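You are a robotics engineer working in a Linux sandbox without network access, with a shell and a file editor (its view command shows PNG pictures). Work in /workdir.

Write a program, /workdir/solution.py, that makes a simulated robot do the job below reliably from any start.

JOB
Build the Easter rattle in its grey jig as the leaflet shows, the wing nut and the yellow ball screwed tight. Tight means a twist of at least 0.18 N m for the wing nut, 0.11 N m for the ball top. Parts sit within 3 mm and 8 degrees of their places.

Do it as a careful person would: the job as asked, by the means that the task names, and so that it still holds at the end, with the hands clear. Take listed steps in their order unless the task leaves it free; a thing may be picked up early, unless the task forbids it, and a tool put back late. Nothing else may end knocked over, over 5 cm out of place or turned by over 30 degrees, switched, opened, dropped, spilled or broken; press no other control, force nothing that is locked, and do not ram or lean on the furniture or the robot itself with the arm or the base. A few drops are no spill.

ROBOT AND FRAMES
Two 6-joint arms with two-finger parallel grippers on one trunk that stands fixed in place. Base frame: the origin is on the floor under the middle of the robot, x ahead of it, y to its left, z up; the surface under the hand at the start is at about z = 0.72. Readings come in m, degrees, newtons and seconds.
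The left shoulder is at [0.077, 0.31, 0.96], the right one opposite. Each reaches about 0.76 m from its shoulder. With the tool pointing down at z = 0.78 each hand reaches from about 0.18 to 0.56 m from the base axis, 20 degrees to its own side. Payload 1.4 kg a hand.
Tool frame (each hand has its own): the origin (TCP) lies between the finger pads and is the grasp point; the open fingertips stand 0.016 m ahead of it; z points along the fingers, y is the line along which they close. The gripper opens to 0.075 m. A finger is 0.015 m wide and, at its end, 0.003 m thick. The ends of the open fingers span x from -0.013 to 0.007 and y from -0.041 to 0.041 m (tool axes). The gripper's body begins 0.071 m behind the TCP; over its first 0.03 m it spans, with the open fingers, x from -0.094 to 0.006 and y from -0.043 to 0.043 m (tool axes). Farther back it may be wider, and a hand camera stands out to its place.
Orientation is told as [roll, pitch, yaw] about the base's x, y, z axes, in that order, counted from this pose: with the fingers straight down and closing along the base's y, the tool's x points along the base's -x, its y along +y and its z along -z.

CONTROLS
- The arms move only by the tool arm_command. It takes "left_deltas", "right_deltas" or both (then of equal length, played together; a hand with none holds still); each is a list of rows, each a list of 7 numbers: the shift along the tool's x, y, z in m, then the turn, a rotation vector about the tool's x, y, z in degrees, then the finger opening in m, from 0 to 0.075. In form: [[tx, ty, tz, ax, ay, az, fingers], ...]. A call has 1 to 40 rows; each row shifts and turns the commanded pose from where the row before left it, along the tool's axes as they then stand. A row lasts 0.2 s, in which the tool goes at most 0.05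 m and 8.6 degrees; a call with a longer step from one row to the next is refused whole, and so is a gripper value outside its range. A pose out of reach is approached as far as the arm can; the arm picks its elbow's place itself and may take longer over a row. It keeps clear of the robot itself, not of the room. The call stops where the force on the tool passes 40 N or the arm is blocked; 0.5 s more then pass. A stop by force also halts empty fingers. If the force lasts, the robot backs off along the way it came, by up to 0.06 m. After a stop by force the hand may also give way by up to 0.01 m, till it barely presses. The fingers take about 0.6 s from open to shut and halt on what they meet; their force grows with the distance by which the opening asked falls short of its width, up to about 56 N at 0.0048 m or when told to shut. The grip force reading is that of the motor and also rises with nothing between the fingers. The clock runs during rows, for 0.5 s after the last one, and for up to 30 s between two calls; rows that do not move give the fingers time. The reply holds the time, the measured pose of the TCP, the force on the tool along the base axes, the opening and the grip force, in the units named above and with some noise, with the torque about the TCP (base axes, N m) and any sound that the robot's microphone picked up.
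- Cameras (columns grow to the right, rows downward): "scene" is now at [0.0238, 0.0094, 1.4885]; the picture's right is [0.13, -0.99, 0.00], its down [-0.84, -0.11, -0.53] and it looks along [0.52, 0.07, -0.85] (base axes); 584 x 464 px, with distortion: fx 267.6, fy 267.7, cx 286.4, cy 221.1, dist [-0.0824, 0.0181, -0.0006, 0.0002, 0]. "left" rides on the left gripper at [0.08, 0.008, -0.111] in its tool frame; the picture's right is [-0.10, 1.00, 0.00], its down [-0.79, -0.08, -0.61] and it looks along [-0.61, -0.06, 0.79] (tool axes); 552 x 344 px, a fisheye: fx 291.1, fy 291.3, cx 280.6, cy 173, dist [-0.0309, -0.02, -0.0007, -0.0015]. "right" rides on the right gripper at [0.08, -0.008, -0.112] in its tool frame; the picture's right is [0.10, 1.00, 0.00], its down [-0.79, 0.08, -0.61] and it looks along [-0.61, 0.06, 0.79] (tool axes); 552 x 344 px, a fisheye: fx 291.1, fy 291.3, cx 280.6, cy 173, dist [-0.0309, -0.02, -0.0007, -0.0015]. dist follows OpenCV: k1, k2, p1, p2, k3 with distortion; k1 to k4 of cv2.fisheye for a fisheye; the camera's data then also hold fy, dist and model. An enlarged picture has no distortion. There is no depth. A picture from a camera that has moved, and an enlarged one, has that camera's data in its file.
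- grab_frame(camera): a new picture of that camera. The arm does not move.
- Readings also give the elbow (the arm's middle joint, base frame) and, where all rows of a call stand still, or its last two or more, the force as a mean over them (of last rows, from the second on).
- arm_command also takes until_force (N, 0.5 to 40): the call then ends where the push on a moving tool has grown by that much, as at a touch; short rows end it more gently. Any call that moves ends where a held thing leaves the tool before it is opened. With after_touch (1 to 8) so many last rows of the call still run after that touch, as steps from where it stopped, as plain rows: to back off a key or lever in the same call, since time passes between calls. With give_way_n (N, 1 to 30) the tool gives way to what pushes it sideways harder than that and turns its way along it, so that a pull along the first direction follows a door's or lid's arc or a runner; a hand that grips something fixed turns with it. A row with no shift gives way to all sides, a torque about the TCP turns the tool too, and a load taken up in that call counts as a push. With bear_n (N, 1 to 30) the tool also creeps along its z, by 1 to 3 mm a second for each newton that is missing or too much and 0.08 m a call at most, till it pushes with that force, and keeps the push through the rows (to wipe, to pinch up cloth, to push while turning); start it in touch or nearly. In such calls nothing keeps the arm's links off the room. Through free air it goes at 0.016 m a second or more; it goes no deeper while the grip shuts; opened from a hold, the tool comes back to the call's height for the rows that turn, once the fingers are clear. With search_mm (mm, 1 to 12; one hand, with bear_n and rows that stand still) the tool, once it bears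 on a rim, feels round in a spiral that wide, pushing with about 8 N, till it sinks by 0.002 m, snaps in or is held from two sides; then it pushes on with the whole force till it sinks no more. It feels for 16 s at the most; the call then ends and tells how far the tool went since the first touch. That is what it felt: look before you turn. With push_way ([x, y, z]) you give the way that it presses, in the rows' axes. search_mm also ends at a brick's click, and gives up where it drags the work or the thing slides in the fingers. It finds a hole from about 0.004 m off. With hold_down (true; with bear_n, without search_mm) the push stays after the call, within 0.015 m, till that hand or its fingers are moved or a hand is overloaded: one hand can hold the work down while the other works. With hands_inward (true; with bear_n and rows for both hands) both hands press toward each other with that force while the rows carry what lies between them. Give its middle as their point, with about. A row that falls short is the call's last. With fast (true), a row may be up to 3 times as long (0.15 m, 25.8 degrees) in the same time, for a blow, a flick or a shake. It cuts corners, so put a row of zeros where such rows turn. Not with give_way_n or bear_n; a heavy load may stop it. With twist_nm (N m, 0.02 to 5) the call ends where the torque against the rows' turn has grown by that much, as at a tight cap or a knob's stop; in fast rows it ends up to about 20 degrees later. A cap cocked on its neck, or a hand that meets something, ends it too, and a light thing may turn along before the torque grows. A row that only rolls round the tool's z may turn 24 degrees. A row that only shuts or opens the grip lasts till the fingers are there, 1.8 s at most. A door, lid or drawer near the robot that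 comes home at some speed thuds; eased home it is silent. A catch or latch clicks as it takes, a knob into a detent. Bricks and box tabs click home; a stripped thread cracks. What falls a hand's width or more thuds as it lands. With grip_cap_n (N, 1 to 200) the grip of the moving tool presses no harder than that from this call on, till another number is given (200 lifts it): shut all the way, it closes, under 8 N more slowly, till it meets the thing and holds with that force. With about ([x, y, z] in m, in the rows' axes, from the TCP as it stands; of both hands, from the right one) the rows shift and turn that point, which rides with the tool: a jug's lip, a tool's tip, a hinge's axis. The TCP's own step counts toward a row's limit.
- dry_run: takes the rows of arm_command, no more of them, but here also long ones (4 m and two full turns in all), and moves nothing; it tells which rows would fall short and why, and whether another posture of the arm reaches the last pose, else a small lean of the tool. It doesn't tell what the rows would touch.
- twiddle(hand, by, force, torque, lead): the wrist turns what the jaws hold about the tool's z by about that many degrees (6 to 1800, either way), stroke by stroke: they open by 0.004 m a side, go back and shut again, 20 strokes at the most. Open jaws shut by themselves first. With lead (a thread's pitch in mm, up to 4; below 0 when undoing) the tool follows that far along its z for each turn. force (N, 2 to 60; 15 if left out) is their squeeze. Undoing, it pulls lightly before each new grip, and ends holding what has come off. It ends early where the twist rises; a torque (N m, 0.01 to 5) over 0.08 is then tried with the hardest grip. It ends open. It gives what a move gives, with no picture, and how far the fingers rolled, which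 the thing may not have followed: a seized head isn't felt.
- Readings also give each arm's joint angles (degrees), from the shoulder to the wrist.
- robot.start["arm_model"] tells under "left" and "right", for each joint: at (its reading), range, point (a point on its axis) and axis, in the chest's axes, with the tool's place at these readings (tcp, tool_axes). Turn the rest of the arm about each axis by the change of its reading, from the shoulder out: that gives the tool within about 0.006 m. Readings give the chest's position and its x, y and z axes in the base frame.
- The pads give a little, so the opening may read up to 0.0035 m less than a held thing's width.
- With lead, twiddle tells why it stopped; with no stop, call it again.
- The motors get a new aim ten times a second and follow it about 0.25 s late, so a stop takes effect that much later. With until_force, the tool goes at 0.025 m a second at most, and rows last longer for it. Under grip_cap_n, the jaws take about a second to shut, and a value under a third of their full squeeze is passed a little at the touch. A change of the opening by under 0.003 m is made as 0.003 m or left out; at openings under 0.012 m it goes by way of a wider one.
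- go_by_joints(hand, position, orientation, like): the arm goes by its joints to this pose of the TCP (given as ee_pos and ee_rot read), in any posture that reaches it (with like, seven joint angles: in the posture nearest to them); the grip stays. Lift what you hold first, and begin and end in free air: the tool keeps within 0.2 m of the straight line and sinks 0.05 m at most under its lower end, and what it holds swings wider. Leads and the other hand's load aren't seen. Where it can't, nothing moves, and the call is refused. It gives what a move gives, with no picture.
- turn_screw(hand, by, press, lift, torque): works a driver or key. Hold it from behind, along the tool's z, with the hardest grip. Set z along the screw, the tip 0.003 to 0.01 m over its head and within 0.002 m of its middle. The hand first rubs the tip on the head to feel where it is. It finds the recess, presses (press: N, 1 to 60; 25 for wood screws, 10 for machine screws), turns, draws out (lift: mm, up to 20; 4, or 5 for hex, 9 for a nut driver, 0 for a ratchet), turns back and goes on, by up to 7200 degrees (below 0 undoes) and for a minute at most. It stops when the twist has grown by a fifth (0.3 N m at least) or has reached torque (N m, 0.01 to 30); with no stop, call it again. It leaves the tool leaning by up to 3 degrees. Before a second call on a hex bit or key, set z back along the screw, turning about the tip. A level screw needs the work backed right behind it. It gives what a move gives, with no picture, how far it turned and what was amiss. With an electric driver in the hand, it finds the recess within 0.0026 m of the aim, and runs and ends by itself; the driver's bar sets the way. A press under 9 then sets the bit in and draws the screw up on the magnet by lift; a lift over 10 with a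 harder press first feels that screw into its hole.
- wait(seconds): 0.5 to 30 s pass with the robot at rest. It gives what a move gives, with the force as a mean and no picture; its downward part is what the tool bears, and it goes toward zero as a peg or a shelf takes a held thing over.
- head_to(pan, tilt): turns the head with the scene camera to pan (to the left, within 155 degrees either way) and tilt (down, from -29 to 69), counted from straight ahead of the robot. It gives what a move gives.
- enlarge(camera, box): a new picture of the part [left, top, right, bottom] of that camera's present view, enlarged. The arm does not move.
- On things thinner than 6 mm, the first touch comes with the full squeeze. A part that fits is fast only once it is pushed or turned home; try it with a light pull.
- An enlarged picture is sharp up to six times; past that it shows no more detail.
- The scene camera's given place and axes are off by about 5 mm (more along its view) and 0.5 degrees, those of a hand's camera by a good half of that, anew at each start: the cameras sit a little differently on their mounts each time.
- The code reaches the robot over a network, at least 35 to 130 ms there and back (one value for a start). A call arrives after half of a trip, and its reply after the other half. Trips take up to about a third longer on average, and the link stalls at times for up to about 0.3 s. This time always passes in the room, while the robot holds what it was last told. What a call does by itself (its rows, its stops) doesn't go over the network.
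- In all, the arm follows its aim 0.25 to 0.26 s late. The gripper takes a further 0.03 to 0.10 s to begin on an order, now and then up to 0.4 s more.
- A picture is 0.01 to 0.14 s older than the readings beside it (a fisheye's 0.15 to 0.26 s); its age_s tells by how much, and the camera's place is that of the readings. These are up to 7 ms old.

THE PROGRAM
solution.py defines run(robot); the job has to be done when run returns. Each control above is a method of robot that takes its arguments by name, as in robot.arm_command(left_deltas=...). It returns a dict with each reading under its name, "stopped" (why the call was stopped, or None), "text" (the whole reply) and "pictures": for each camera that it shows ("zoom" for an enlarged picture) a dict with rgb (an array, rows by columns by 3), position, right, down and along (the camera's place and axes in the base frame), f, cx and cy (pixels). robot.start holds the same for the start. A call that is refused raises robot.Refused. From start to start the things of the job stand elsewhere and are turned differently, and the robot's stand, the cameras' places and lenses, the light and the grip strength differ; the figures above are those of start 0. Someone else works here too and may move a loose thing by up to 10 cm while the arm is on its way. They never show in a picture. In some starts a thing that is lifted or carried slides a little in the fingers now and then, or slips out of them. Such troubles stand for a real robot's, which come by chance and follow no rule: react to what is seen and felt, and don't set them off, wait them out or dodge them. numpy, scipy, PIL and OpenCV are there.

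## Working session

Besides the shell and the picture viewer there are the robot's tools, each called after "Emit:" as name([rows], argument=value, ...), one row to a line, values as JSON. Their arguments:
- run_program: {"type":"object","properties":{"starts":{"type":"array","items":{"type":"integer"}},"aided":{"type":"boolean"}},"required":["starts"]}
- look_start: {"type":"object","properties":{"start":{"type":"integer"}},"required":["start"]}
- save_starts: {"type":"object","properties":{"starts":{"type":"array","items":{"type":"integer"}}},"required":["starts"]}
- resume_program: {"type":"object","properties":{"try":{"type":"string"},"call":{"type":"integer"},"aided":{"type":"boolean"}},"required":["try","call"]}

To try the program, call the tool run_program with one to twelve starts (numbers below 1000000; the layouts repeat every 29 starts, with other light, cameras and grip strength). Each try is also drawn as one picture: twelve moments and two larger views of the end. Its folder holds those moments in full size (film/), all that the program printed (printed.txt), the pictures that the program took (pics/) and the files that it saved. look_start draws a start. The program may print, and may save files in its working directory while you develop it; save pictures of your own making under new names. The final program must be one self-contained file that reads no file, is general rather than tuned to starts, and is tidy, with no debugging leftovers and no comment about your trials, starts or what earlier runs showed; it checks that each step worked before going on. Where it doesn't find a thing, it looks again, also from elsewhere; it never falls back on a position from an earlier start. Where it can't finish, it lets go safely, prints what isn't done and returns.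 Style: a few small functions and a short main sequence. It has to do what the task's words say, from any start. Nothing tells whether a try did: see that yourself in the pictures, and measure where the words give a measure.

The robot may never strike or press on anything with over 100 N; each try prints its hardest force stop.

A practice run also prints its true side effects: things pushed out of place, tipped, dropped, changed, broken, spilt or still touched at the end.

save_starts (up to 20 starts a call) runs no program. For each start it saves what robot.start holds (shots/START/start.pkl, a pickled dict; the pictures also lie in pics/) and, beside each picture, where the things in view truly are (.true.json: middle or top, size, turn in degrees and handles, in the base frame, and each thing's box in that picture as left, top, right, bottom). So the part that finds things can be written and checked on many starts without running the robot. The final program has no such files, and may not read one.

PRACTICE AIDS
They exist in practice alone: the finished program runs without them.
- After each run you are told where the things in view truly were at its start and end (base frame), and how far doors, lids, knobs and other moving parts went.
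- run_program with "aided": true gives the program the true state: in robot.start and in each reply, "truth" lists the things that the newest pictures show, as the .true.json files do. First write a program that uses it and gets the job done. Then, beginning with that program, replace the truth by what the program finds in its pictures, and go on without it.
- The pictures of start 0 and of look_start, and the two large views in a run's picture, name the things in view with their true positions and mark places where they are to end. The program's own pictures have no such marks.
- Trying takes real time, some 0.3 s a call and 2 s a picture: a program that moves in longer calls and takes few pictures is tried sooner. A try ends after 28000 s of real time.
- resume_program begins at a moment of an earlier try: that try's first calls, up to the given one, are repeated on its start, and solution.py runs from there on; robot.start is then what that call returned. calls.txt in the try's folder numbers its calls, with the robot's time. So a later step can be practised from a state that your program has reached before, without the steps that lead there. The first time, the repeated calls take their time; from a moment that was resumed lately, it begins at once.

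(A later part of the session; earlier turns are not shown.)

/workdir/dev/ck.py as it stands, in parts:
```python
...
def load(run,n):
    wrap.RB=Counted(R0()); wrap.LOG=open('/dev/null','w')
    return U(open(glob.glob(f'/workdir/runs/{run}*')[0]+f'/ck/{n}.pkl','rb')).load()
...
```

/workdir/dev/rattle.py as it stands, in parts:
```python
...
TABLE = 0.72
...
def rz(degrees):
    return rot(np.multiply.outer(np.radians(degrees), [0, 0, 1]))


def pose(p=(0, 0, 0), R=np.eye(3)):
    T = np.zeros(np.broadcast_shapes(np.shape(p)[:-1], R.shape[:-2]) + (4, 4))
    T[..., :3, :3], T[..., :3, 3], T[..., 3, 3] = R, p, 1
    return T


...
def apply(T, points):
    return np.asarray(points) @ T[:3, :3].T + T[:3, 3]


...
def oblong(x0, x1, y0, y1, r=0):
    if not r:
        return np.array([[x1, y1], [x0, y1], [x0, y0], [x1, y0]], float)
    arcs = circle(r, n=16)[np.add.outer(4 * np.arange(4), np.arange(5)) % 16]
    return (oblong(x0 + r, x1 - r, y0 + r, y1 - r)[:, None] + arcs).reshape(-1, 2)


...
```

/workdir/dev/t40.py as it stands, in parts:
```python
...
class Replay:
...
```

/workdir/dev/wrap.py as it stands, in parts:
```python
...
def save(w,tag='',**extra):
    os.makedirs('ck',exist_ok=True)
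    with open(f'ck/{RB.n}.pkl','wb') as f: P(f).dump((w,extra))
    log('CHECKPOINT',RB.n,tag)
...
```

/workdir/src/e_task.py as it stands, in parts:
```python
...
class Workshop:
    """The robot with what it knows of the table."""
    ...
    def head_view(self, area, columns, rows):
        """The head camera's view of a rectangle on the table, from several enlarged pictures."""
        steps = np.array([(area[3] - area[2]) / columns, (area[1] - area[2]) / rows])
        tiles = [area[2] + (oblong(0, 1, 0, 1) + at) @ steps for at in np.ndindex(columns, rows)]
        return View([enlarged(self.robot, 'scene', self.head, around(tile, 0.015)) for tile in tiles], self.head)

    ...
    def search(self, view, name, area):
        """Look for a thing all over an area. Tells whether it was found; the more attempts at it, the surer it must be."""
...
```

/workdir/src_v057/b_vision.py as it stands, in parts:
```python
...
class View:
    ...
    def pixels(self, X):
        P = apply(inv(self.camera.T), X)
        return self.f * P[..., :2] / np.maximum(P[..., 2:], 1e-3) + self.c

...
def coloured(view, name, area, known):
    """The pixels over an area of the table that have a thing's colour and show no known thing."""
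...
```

```bash
cd /workdir; ls runs | tail -15; ls runs/057_start1840 runs/057_start1840/pics | head -30; cmp solution.py dev/final_v057.py && echo same; du -sh /workdir
```

```text
056_start1684
056_start1718
056_start1759
057_start1622
057_start1805
057_start1840
057_start1861
057_start1887
057_start1938
057_start1943
057_start1975
057_start2017
057_start2051
057_start2082
057_start2114
runs/057_start1840:
calls.txt
film
film.png
pics
printed.txt
solution.py

runs/057_start1840/pics:
000_left.json
000_left.png
000_right.json
000_right.png
000_scene.json
000_scene.png
009_zoom.json
009_zoom.png
010_zoom.json
010_zoom.png
011_zoom.json
011_zoom.png
012_zoom.json
012_zoom.png
013_zoom.json
013_zoom.png
014_zoom.json
014_zoom.png
015_zoom.json
015_zoom.png
016_zoom.json
same
2.9G	/workdir
```

```bash
cd /workdir; grep -n "def survey" -A75 src/e_task.py src/b_vision.py src/d_arm.py src/c_plan.py | cut -d: -f2- | cut -c1-170 | head -130
```

```text
143:    def survey(self):
src/e_task.py-144-        """Find the jig and everything that lies loose, with the arms out of the way."""
src/e_task.py-145-        self.park()

src/e_task.py-147-            area = apply(pose([0.55, 0, TABLE], rz(self.pan - 90)), np.c_[oblong(-0.35, 0.35, -0.2, 0.2), np.zeros(4)])

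src/e_task.py-149-                raise Trouble('the jig was not found')
src/e_task.py-150-        area = apply(self.things['jig'].T, WORK_AREA)
src/e_task.py-151-        view = self.head_view(area, 4, 2)
src/e_task.py-152-        absent = self.check_jig(view)
src/e_task.py-153-        self.check_table(view)
src/e_task.py-154-        tossed = 'plain' not in self.things and not self.tried['plain']


src/e_task.py-157-                self.search(view, name, area)

src/e_task.py-159-                self.search_rest(view)

src/e_task.py-161-            T = self.ground('plain').bed(view, SHAPES['plain'], self.things['plain'].T, 0, 0)
src/e_task.py-162-            self.try_poses(view, 'plain', [T], (6, 6, 3), 2)
src/e_task.py-163-        self.take_back(absent)
src/e_task.py-164-        return view
src/e_task.py-165-

src/e_task.py-167-        """Choose (arm, tool pose, which patches show) for a hand camera to see most of the table's weighted patches."""
src/e_task.py-168-        count, ground, options = 3000, self.ground(), []
src/e_task.py-169-        targets = patches[RANDOM.choice(len(patches), count, p=weights / weights.sum())]
src/e_task.py-170-        R = rz(RANDOM.uniform(0, 360, count)) @ rx(RANDOM.uniform(130, 180, count)) @ rz(RANDOM.uniform(0, 360, count))
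src/e_task.py-171-        cameras = pose(targets + R @ [0, 0.06, -0.29], R)

src/e_task.py-173-            tools = cameras @ inv(arm.camera.local)
100]:
src/e_task.py-175-                x, y, z = apply(inv(cameras[k]), patches).T
src/e_task.py-176-                shows = (abs(x) < 0.55 * z) & (y > -0.55 * z) & (y < 0.05 * z) & (z < 0.42)
3, 3], patches[shows], self.things.values())
src/e_task.py-178-                options.append((weights @ shows, arm, tools[k], shows))
 option[0])[1:] if options else None
src/e_task.py-180-

 near a place, or else first where the head does not see."""
src/e_task.py-183-        jig = self.things['jig'].T
0.5:0.02, -0.22:0.16:0.02, :1].reshape(3, -1).T)
3, 3] + [0, 0, 10], patches, self.things.values())]

3, 3], patches, self.things.values())

src/e_task.py-189-            weights = np.exp(-norm(patches - near, axis=1) / 0.03)

src/e_task.py-191-            choice = name not in self.things and self.viewpoint(patches, weights)

src/e_task.py-193-                break
src/e_task.py-194-            arm, tool, shows = choice
src/e_task.py-195-            self.arms[-arm.side].park(self.pan, self.ground())
src/e_task.py-196-            arm.travel(tool, self.ground())
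src/e_task.py-197-            arm.set_jaws(0.075)
src/e_task.py-198-            view = self.look_round(arm)

src/e_task.py-200-                self.search(view, name, around(patches[shows], 0.015))
src/e_task.py-201-            weights[shows] *= 0.01
src/e_task.py-202-

src/e_task.py-204-        """See whether the part in work sits on the rattle. Gives the parts built in before that do not show."""
src/e_task.py-205-        self.belief.measure(view, self.things['jig'], self.things.values())
 self.belief.measure(view, self.on_seat(name), self.things.values()) for name in self.done}

src/e_task.py-208-            seen['reed'] = seen['block'] and not self.slot_is_empty(view)
src/e_task.py-209-        absent = [name for name in seen if seen[name] is False]
src/e_task.py-210-        name = self.due

src/e_task.py-212-            self.things.pop(name, None)

src/e_task.py-214-                rise = THREAD.get(name, 0) / 2
12], (1, 1, 700 * rise), (0, 0, 3), 'jig')
src/e_task.py-216-        return absent
src/e_task.py-217-
```

```bash
cd /workdir; sed -n 1,165p src/e_task.py
```

```text
# ---------------------------------------------------------------- the table

ORDER = ('handle', 'plain', 'cog', 'block', 'reed', 'painted', 'nut', 'ball')
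SEATS = dict(  # what a part sits on, where (mm), from how high it is threaded on (mm), and its step of symmetry
    handle=('jig', (0, 0, 8.3), 38, 90), plain=('handle', (0, 0, 72), 54, 360), cog=('handle', (0, 0, 80.4), 45, 90),
    block=('plain', (0, 0, 8), 47, 360), reed=('block', (80.1, 0, 0), 26, 180), painted=('block', (0, 0, 25.5), 21, 360),
    nut=('plain', (164, 0, 41.5), 13, 15), ball=('handle', (0, 0, 114.4), 12, 15))
BESIDE = dict(handle=['jig'], plain=['jig', 'handle'], cog=['plain', 'handle'], block=['plain'], reed=['plain', 'block', 'cog'],
              painted=['plain', 'block', 'cog', 'handle'], nut=['block', 'painted', 'plain'], ball=['cog', 'painted', 'handle'])
PEEK = dict(painted=0.055)  # from so far aside the hand's camera sees the jig past the part
ON_REST = dict(painted=0.014, plain=0.007)  # about how high the cheeks lie at first
UNEVEN = dict(plain=(3, 2), painted=(0.7, 0.2), nut=(0.5, 6))  # how far a part may be from lying flat: mm, degrees
IN_RACK = dict(handle=pose([-0.06, 0.02, 0.006]), reed=pose([0.035, 0.03, 0.021]))
DETOUR = dict(handle=12, reed=9, nut=4)  # the cost from which on a part goes by way of the table; else 6
HANDOVER = 7  # the cost of passing a part from hand to hand
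TIGHT = dict(nut=0.25, ball=0.19)  # N m: well over the 0.18 and 0.11 that count as tight
SNUG = 0.07  # N m: from here on a part is turned in small steps
THREAD = dict(nut=0.006, ball=0.004)  # how far above its seat a part meets its thread
PITCH = 0.001
LOOK_ALIKE = dict(cog=45, painted=180)  # turned by so many degrees, a part looks the same but for its holes
MOST_STEPS, MOST_MISHAPS = 60, 8
MOST_LEAD = np.array([0.004, 0.004, 0, 0.025, 0.025, 0.025])  # of the aim over a part's place, in m and radians


def around(points, margin):
    """The corners of boxes round points."""
    return (np.reshape(points, (-1, 1, 3)) + margin * np.array(list(itertools.product((-1, 1), repeat=3)))).reshape(-1, 3)


def helix(radius, height):
    """Points that circle down from a height and end in the middle."""
    share = np.linspace(1, 0, 30)[:, None]
    return np.c_[np.tile(circle(radius, n=10), (3, 1)) * np.minimum(4 * share, 1), height * share]


def is_flat(part):
    """Whether a part lies so flat that the fingertips have to touch what it lies on."""
    return part.name in ('nut', 'reed') and abs(part.T[2, 2]) < 0.9


def drifts(body, handled):
    """How far a body moves between two looks as a rule; and, for the part being handled, by a slip or a push."""
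    if body.name in ('jig', 'fingers'):
        return [0]
    roll = doubt(0, (0, 0, 14 * (body.name == 'nut')))
    if body.arm:
        pivot = adjoint(inv(body.local @ body.middle) @ pose(PAD))
        return [doubt(0.05, 0.2), pivot @ doubt((4, 0.5, 4), (2, 7, 2)) @ pivot.T + roll][:1 + handled]
    tilt = 0.2 * (body.name in ('handle', *TIGHT))
    return [level_doubt(body.T, (0.3, 0.3, 0), (tilt, tilt, 0.03 / body.shape.length)),
            level_doubt(body.T, (6, 6, 2), (2, 2, 6)) + roll][:1 + handled]


class Workshop:
    """The robot with what it knows of the table."""

    def __init__(self, robot):
        self.robot, self.belief = robot, Belief()
        self.arms = {side: Arm(robot, name, self.belief) for name, side in SIDES.items()}
        self.head = Body(None, camera_pose(robot.start['pictures']['scene']))
        self.head.lens = robot.start['pictures']['scene']
        self.belief.enrol(self.head, doubt((5, 5, 8), 0.5))
        self.pan = robot.start['head pan, tilt'][0]
        self.things, self.done, self.tried = {}, [], {name: [] for name in ORDER}
        self.brought = set()  # the parts that have been held over their seats

    @property
    def due(self):
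        """The part in work; None when all are done."""
        return next(iter(ORDER[len(self.done):]), None)

    def put(self, name, T, mm, degrees, arm=None, like=None):
        """Believe a thing to be at T, give or take so much along and about the room's axes."""
        body = self.things.setdefault(name, Body(SHAPES[name], T, name=name))
        self.belief.place(body, T, level_doubt(T, mm, degrees), arm, self.things.get(like))
        return body

    def ground(self, *without, fitted=()):
        """The table without some things, and with the rattle as it is or as it will be with some parts fitted."""
        frame = self.things['jig'].T if 'jig' in self.things else pose([0.6, 0, TABLE], rz(self.pan - 90))
        bodies = [b for b in self.things.values() if b.name not in (*without, *self.done) and not b.arm]
        return Ground(frame, bodies, [Body(SHAPES[n], self.place_of(n)) for n in fitted or self.done])

    def park(self):
        for arm in self.arms.values():
            arm.park(self.pan, self.ground())

    def head_view(self, area, columns, rows):
        """The head camera's view of a rectangle on the table, from several enlarged pictures."""
        steps = np.array([(area[3] - area[2]) / columns, (area[1] - area[2]) / rows])
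        tiles = [area[2] + (oblong(0, 1, 0, 1) + at) @ steps for at in np.ndindex(columns, rows)]
        return View([enlarged(self.robot, 'scene', self.head, around(tile, 0.015)) for tile in tiles], self.head)

    def guesses(self, view, name, area):
        """The poses that a thing's colour suggests: (likelihood, pose, what it lies on, mask of its colour)."""
        shape, ground, long = SHAPES[name], self.ground(), SHAPES[name].size > 0.1
        for k, attitude in enumerate(ATTITUDES.get(name, [UPRIGHT])):
            if k < 2:
                mask = coloured(view, 'plain' if name == 'painted' and k else name, area, self.things.values())
            turns = rz(np.arange(0, 360, 6 if long else 15)) @ attitude
            for T in candidates(view, name, turns, TABLE + ON_REST.get(name, 0), mask)[:4 if k else 6]:
                if not self.tried.get(name):
                    yield 0.65 if k else 1, T, 'table', mask
                    continue
                beds = [ground.bed(view, shape, T, lift, tip * long) for lift, tip in ((0, 0), (0, 0.2), (0.04, 0.2), (0.12, 0))]
                for T in {tuple(T[2].round(3)): T for T in beds}.values():
                    flat = abs(T[2] - resting(shape, attitude, np.zeros(2))[2]).max() < 0.001
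                    yield 0.85 if k else 1, T, 'table' if flat else 'things', mask
        if name in IN_RACK and 'rack' in self.things:
            for R in rz([0, 180]):
                yield 2 if self.tried[name] else 3, self.things['rack'].T @ pose(R=R) @ IN_RACK[name], 'rack', mask

    def search(self, view, name, area):
        """Look for a thing all over an area. Tells whether it was found; the more attempts at it, the surer it must be."""
        shape, fits = SHAPES[name], [(0,)]
        for likelihood, T, bed, mask in self.guesses(view, name, area):
            aside, height, tilt = dict(table=(3, *UNEVEN.get(name, (0, 0))), things=(3, 3, 3), rack=(0.8, 0.3, 1.2))[bed]
            S = level_doubt(T, (aside, aside, height), (tilt, tilt, 1 + 0.3 / shape.size))
            S += doubt((10, 1, 1), (12, 4, 1)) if name == 'plain' else doubt(0.5, 0.1)
            edges, d, _ = locate(view, Body(shape, T), S, self.things.values())
            body = Body(shape, T).moved(d)
            score = likelihood * max(coverage(view, body, mask), 0) ** 0.5 * max(edges, 0) ** 2
            fits.append((score, [body.T], (2 * aside, 2 * aside, height), (tilt, tilt, 2), bed))
        score, *best = max(fits, key=lambda fit: fit[0])
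        trace('search', name, score / 10, best[0][0][2, :3] if score else '')
        return score > min(0.12 + 0.02 * len(self.tried.get(name, ())), 0.24) and self.try_poses(view, name, *best)

    def try_poses(self, view, name, poses, mm, degrees, like=None):
        """Look for a thing near some poses. Tells whether it was found."""
        known = [body for body in self.things.values() if body.name != name]
        match = lambda T: locate(view, Body(SHAPES[name], T), level_doubt(T, mm, degrees) + doubt(0.3, 0.3), known)[0]
        body = self.put(name, max(poses, key=match) if len(poses) > 1 else poses[0], mm, degrees, like=like)
        return self.belief.measure(view, body, known) or not self.things.pop(name)

    def search_rest(self, view):
        """The painted cheek lies on one half of the rest, and the cheeks hide most of it."""
        cheek = self.things['painted'].centre
        ways = [resting(SHAPES['rest'], rz(yaw(cheek)), apply(cheek, [0, y, 0])) for y in (-0.045, 0.045)]
        self.try_poses(view, 'rest', ways, (2, 2, 0), (0, 0, 1), 'painted')

    def survey(self):
        """Find the jig and everything that lies loose, with the arms out of the way."""
        self.park()
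        if 'jig' not in self.things:
            area = apply(pose([0.55, 0, TABLE], rz(self.pan - 90)), np.c_[oblong(-0.35, 0.35, -0.2, 0.2), np.zeros(4)])
            if not self.search(self.head_view(area, 2, 1), 'jig', area):
                raise Trouble('the jig was not found')
        area = apply(self.things['jig'].T, WORK_AREA)
        view = self.head_view(area, 4, 2)
        absent = self.check_jig(view)
        self.check_table(view)
        tossed = 'plain' not in self.things and not self.tried['plain']
        for name in ('painted', 'block', 'ball', 'rack', 'plain', 'rest', 'cog', 'handle', 'reed', 'nut'):
            if name not in self.things:
                self.search(view, name, area)
            if name == 'plain' and 'painted' in self.things and 'rest' not in self.things:
                self.search_rest(view)
        if tossed and 'plain' in self.things:
            T = self.ground('plain').bed(view, SHAPES['plain'], self.things['plain'].T, 0, 0)
            self.try_poses(view, 'plain', [T], (6, 6, 3), 2)
        self.take_back(absent)
        return view
```

```bash
cd /workdir; tail -75 src/e_task.py; head -20 runs/057_start1840/calls.txt | cut -c1-200
```

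```text
    def step(self):
        """Do the next thing that brings the rattle on."""
        if self.due not in self.things:
            self.survey()
            for missing in ORDER:
                self.scout(missing)
        name = self.due
        if name not in self.things:
            raise Trouble(f'the {name} was not found')
        if self.in_place(name):
            if name in TIGHT:
                self.screw(name)
            self.on_seat(name)
            return self.done.append(name)
        for part in itertools.chain(self.hemmed_in(), [name], self.in_the_way(name)):
            side, k, finish = self.plan(part, part == name)
            if finish:
                return self.pick(self.arms[side], part, k) and finish(self.arms[side])
        del self.things[name]
        raise Trouble(f'no grasp reaches the {name}')

    def recover(self):
        """Empty the hands and look at the table anew."""
        for arm in self.arms.values():
            if arm.held and arm.width > 0.001:
                self.unload(arm, False)
            elif arm.held:
                del self.things[arm.held.name]
                arm.held = None
            elif arm.opening == 0:
                arm.set_jaws(arm.width + 0.012)
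        self.survey()

    def let_go(self):
        """Open the hands and take them clear of the work."""
        for arm in self.arms.values():
            with contextlib.suppress(Trouble, self.robot.Refused):
                arm.set_jaws(max(arm.opening, arm.width + 0.012 * (arm.opening == 0)))
                arm.park(self.pan, self.ground())


def run(robot):
    shop, mishaps, troubled = Workshop(robot), 0, False
    for _ in range(MOST_STEPS):
        try:
            if troubled or not shop.due:
                troubled = False
                shop.recover()
            if not shop.due or mishaps >= MOST_MISHAPS:
                break
            shop.step()
            SAVE(shop, 'step')
        except (Trouble, robot.Refused) as trouble:
            print('Trouble:', trouble)
            trace('== TROUBLE', trouble)
            troubled, mishaps = True, mishaps + 1
    shop.let_go()
    print('Not done: ' + ', '.join(ORDER[len(shop.done):]) if shop.due else 'The rattle is built.')


def SAVE(*a, **k):
    pass


def trace(*a):
    pass


def TRUTH(name):
    pass


def NOTE(*a):
    pass
1 1.1 s arm_command
2 6.0 s arm_command
3 7.0 s arm_command
4 8.2 s arm_command
5 12.4 s arm_command
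6 13.4 s arm_command
7 13.4 s enlarge
8 13.5 s enlarge
9 14.6 s enlarge
10 14.7 s enlarge
11 15.7 s enlarge
12 15.8 s enlarge
13 16.7 s enlarge
14 16.8 s enlarge
15 17.8 s enlarge
16 17.9 s enlarge
17 19.0 s enlarge
18 19.1 s enlarge
19 20.1 s enlarge
20 20.2 s enlarge
```

```bash
cd /workdir; python -c "
from PIL import Image
import glob
fs=['runs/057_start1840/pics/000_scene.png','runs/057_start1840/pics/009_zoom.png','runs/057_start1840/pics/010_zoom.png']
ims=[Image.open(f) for f in fs]
print([i.size for i in ims])
W=sum(i.size[0] for i in ims);H=max(i.size[1] for i in ims)
m=Image.new('RGB',(W,H));x=0
for i in ims: m.paste(i,(x,0)); x+=i.size[0]
m.save('/tmp/m.png')
"
```

```text
[(584, 464), (584, 462), (584, 462)]
```

View /tmp/m.png

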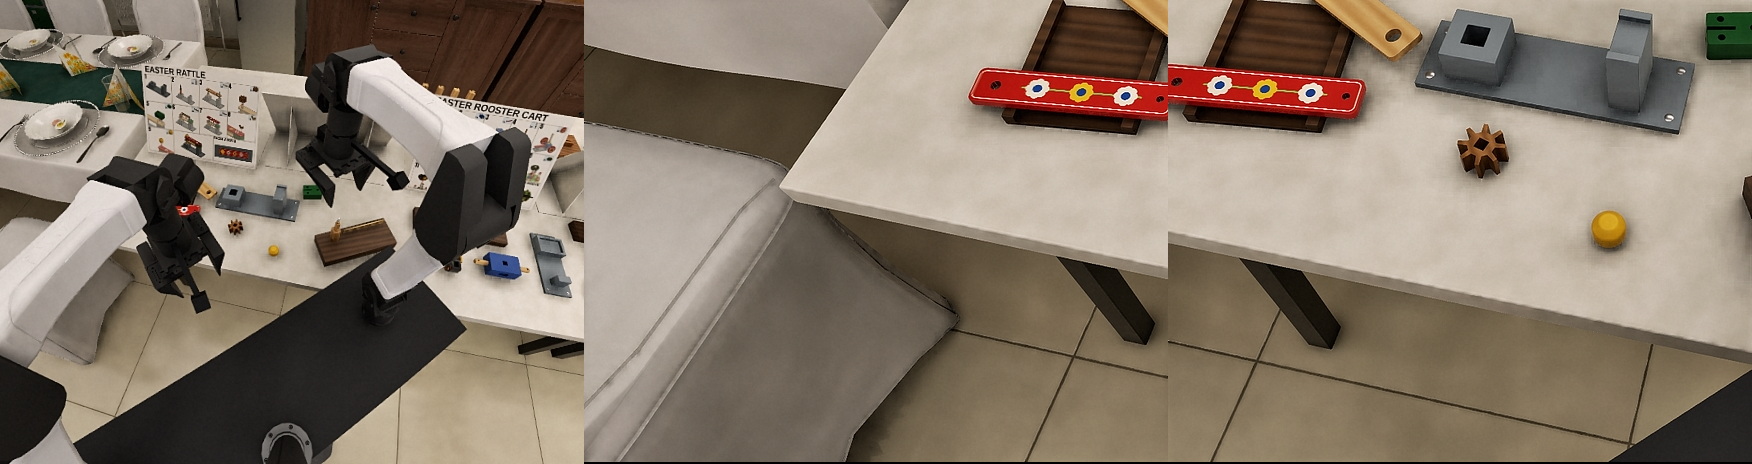

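```bash
cd /workdir; cat dev/t40.py; grep -n "def coloured" -B32 -A60 src/b_vision.py
```

```text
"""replay the first survey of a run from its pics: t40.py 038_start16"""
import sys,glob,json,pickle,cv2,numpy as np
import rattle as r, dbg
from rattle import *
np.set_printoptions(precision=3,suppress=True,linewidth=200)
class Replay:
    Refused=Exception
    def __init__(s,run):
        s.start=pickle.load(open(f"/workdir/shots/{run.split('start')[1]}/start.pkl",'rb'))
        s.files=sorted(glob.glob(f'/workdir/runs/{run}/pics/*_zoom.png'),key=lambda f:int(f.split('/')[-1].split('_')[0]))
    def enlarge(s,**k):
        f=s.files.pop(0); p=json.load(open(f[:-3]+'json')); p['rgb']=cv2.imread(f)[...,::-1].copy()
        return dict(pictures=dict(zoom=p))
def first(run,verbose=True):
    r.trace=(lambda *a: print(*a)) if verbose else (lambda *a:0)
    w=Workshop(Replay(run)); w.park=lambda:0
    v=w.survey(); return w,v
if __name__=='__main__':
    w,v=first(sys.argv[1])
    for n,b in w.things.items(): print(n,b.centre[:3,3],round(yaw(b.T)))
    im=dbg.draw(v,list(w.things.values())); cv2.imwrite('/tmp/m.png',im); print(im.shape)
272-    handle=((25, .33, .25), (39, .8, 1.2)), plain=((28, .33, .55), (42, .68, 1.3)), cog=((12, .5, .08), (32, 1, .95)),
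273-    block=((95, .3, .08), (155, 1, .8)), reed=((29, .19, .35), (54, .8, 1.35)), painted=((-15, .6, .4), (12, 1, 1.4)),
274-    nut=((32, .45, .2), (50, 1, 1.1)), ball=((36, .65, .55), (54, 1, 1.4)))
275-UPRIGHT = np.eye(3)
276-ATTITUDES = dict(  # the ways in which a thing may lie, the usual one first
277-    handle=rx([90, 0]), plain=rx([0, 180, 110, -110]), cog=rx([0, 90]), block=[*rx([0, 90]), *ry([90, -90])], reed=rx([90, 0]),
278-    painted=rx([0, 180, 90, -90]), nut=[*FACING @ rz([0, 20, -20]), *rx([0, 120, 180])], ball=rx([0, 90, 130, 180, 60]))
279-
280-
281-def resting(shape, R, xy, z=TABLE):
282-    """The pose of a thing turned by R that rests at height z with its middle over xy."""
283-    return pose(np.r_[xy[:2] - R[:2] @ shape.middle, z - (shape.corners @ R[2]).min()], R)
284-
285-
286-def level_doubt(T, mm, degrees):
287-    """The covariance, in the frame T, of errors given along the room's axes."""
288-    turn = block_diag(T[:3, :3], T[:3, :3])
289-    return turn.T @ doubt(mm, degrees) @ turn
290-
291-
292-def silhouette(view, body, k):
293-    """A body's silhouette in the picture shrunk k times, and where its corner lies."""
294-    tris = (view.pixels(apply(body.T, body.shape.tris[body.shape.signs > 0, :3])) + 0.5) / k - 0.5
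295-    tris = tris.clip(-view.size, 2 * view.size)
296-    corner = np.floor(tris.min((0, 1))).astype(int) - 4
297-    tris = np.int32(np.round((tris - corner) * 16))
298-    mask = np.zeros(tris.max((0, 1))[::-1] // 16 + 6, np.uint8)
299-    for tri in tris:
300-        cv2.fillConvexPoly(mask, tri, 1, cv2.LINE_8, 4)
301-    return mask, corner
302-
303-
304:def coloured(view, name, area, known):
305-    """The pixels over an area of the table that have a thing's colour and show no known thing."""
306-    free = cv2.fillConvexPoly(np.zeros(view.size[::-1], np.uint8), cv2.convexHull(np.int32(view.pixels(area))), 1)
307-    white = np.median(view.rgb[::4, ::4][free[::4, ::4] > 0], axis=0)
308-    hsv = cv2.cvtColor(cv2.GaussianBlur(view.rgb, (0, 0), 0.8) / np.float32(white), cv2.COLOR_RGB2HSV)
309-    hsv[..., 0] = (hsv[..., 0] + 60) % 360 - 60
310-    like = lambda name: cv2.inRange(hsv, *np.array(COLOURS[name], float))
311-    for body in known:
312-        mask, corner = silhouette(view, body, 1)
313-        mask = cv2.warpAffine(mask, np.c_[np.eye(2), corner], tuple(view.size))
314-        free &= 1 - cv2.dilate(mask & like(body.name) if body.shape.size > 0.15 else mask, np.ones((3, 3)))
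315-    return np.float32(free & like(name))
316-
317-
318-def stencil(view, body, k):
319-    """Weights for a mask that should fill a body's silhouette and end at its rim; and where their corner lies."""
320-    inside, corner = silhouette(view, body, k)
321-    rim = cv2.dilate(inside, np.ones((7, 7))) - inside
322-    return np.float32(inside / inside.sum() - 0.7 * rim / rim.sum()), corner
323-
324-
325-def coverage(view, body, mask):
326-    weights, corner = stencil(view, body, 1)
327-    return (weights * cv2.warpAffine(mask, np.c_[np.eye(2), -corner], weights.shape[::-1])).sum()
328-
329-
330-def candidates(view, name, turns, z, mask):
331-    """Poses at which a thing's silhouette covers the mask, the best first."""
332-    shape = SHAPES[name]
333-    size = 0.85 * shape.size * view.f / (view.camera.T[2, 3] - z)
334-    k = 2 if size < 150 else 4
335-    mask, size = shrunk(mask, k), int(size / k)
336-    dense, padded, r = cv2.GaussianBlur(mask, (0, 0), size / 6), np.pad(mask, 2 * size), size // 3
337-    found, peak = [], dense.max()
338-    for _ in range(4):
339-        v, u = np.unravel_index(dense.argmax(), dense.shape)
340-        if dense[v, u] <= 0.15 * peak:
341-            break
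342-        cv2.circle(dense, (int(u), int(v)), int(0.6 * size), 0, -1)
343-        for R in turns:
344-            body = Body(shape, resting(shape, R, view.on_level(k * np.array([u, v]), z + shape.middle[2]), z), name=name)
345-            if np.ptp(view.pixels(apply(body.T, shape.corners)), axis=0).max() > 1.6 * k * size:
346-                continue
347-            weights, corner = stencil(view, body, k)
348-            (left, top), (rows, columns) = (corner + 2 * size - r).clip(0), np.add(weights.shape, 2 * r)
349-            score = cv2.matchTemplate(padded[top:top + rows, left:left + columns], weights, cv2.TM_CCORR)
350-            shift = k * (np.array(np.unravel_index(score.argmax(), score.shape)[::-1]) - r)
351-            middle = body.centre[:3, 3]
352-            body.local[:3, 3] += view.on_level(view.pixels(middle) + shift, middle[2]) - middle
353-            found.append((score.max(), body.T))
354-    return [T for _, T in sorted(found, key=lambda f: -f[0])]
```

Emit:
save_starts(starts=[1840])

```text
shots/1840: start.pkl, pics/000_scene.true.json, pics/000_right.true.json, pics/000_left.true.json
```

```bash
cd /workdir/dev; export PYTHONPATH=.:$PYTHONPATH OMP_NUM_THREADS=1 OPENBLAS_NUM_THREADS=1; sed -n 268,273p ../src/b_vision.py; cat > t90.py <<'E'
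from t40 import *
run='057_start1840'
r.trace=lambda *a: print(*a)
w=Workshop(Replay(run)); print('pan',w.pan, w.robot.start['head pan, tilt'])
area = apply(pose([0.55, 0, TABLE], rz(w.pan - 90)), np.c_[oblong(-0.35, 0.35, -0.2, 0.2), np.zeros(4)])
print(area)
v=w.head_view(area,2,1)
m=coloured(v,'jig',area,[])
print(w.search(v,'jig',area))
im=np.uint8(np.clip(v.rgb*(255 if v.rgb.max()<2 else 1),0,255))[...,::-1].copy()
cv2.polylines(im,[np.int32(v.pixels(area))],True,(0,0,255),2)
cv2.imwrite('/tmp/m.png',np.vstack([im,np.uint8(255*m)[...,None].repeat(3,2)]))
t=json.load(open('/workdir/shots/1840/pics/000_scene.true.json'))
print(str(t)[:1500])
E
python t90.py; grep -n "def enlarged" -A22 ../src/b_vision.py
```

```text
# ---------------------------------------------------------------- finding things on the table

COLOURS = dict(  # hue, saturation and value, the table being white
    jig=((170, .05, .2), (270, .45, .95)), rack=((14, .3, .12), (30, .8, .65)), rest=((14, .35, .08), (30, 1, .5)),
    handle=((25, .33, .25), (39, .8, 1.2)), plain=((28, .33, .55), (42, .68, 1.3)), cog=((12, .5, .08), (32, 1, .95)),
    block=((95, .3, .08), (155, 1, .8)), reed=((29, .19, .35), (54, .8, 1.35)), painted=((-15, .6, .4), (12, 1, 1.4)),
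pan -32.7 [-32.7, 56.7]
[[ 0.529 -0.403  0.72 ]
 [ 0.907  0.186  0.72 ]
 [ 0.571  0.403  0.72 ]
 [ 0.193 -0.186  0.72 ]]
search jig 0.0010293719913655542 [0. 0. 1.]
False
{'time_s': 0.0, 'things': [{'name': 'rattle handle', 'centre': [0.295, -0.379, 0.789], 'size': [0.022, 0.022, 0.126], 'yaw': -107.0, 'tilt': 0, 'foot_top_z': [0.726, 0.851], 'box': [330, 218, 341, 243]}, {'name': 'plain cheek', 'centre': [0.721, -0.124, 0.761], 'size': [0.2, 0.04, 0.054], 'yaw': 14.0, 'tilt': 9, 'foot_top_z': [0.719, 0.803], 'box': [198, 181, 217, 201]}, {'name': 'cog wheel', 'centre': [0.493, -0.161, 0.732], 'size': [0.042, 0.042, 0.024], 'yaw': -151.0, 'tilt': 0, 'foot_top_z': [0.72, 0.744], 'box': [228, 219, 243, 235]}, {'name': 'slotted end block', 'centre': [0.477, -0.433, 0.733], 'size': [0.06, 0.04, 0.026], 'yaw': -122.0, 'tilt': 0, 'foot_top_z': [0.72, 0.745], 'box': [302, 185, 322, 199]}, {'name': 'wooden reed', 'centre': [0.278, -0.473, 0.753], 'size': [0.13, 0.003, 0.024], 'yaw': -107.0, 'tilt': 0, 'foot_top_z': [0.741, 0.765], 'box': [342, 219, 384, 233]}, {'name': 'painted cheek', 'centre': [0.664, -0.012, 0.738], 'size': [0.2, 0.04, 0.008], 'yaw': -129.0, 'tilt': 0, 'foot_top_z': [0.734, 0.742], 'box': [176, 205, 200, 216]}, {'name': 'wing nut', 'centre': [0.527, -0.35, 0.727], 'size': [0.033, 0.014, 0.018], 'yaw': 104.0, 'tilt': 90, 'foot_top_z': [0.72, 0.734]}, {'name': 'ball top', 'centre': [0.362, -0.216, 0.734], 'size': [0.03, 0.03, 0.028], 'yaw': 89.0, 'tilt': 0, 'foot_top_z': [0.72, 0.748], 'box': [269, 246, 279, 257]}, {'name': 'rattle parts block', 'centre': [0.259, -0.431, 0.735], 'size': [0.22, 0.09, 0.03], 'yaw': -107.0, 'tilt': 0, '
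```

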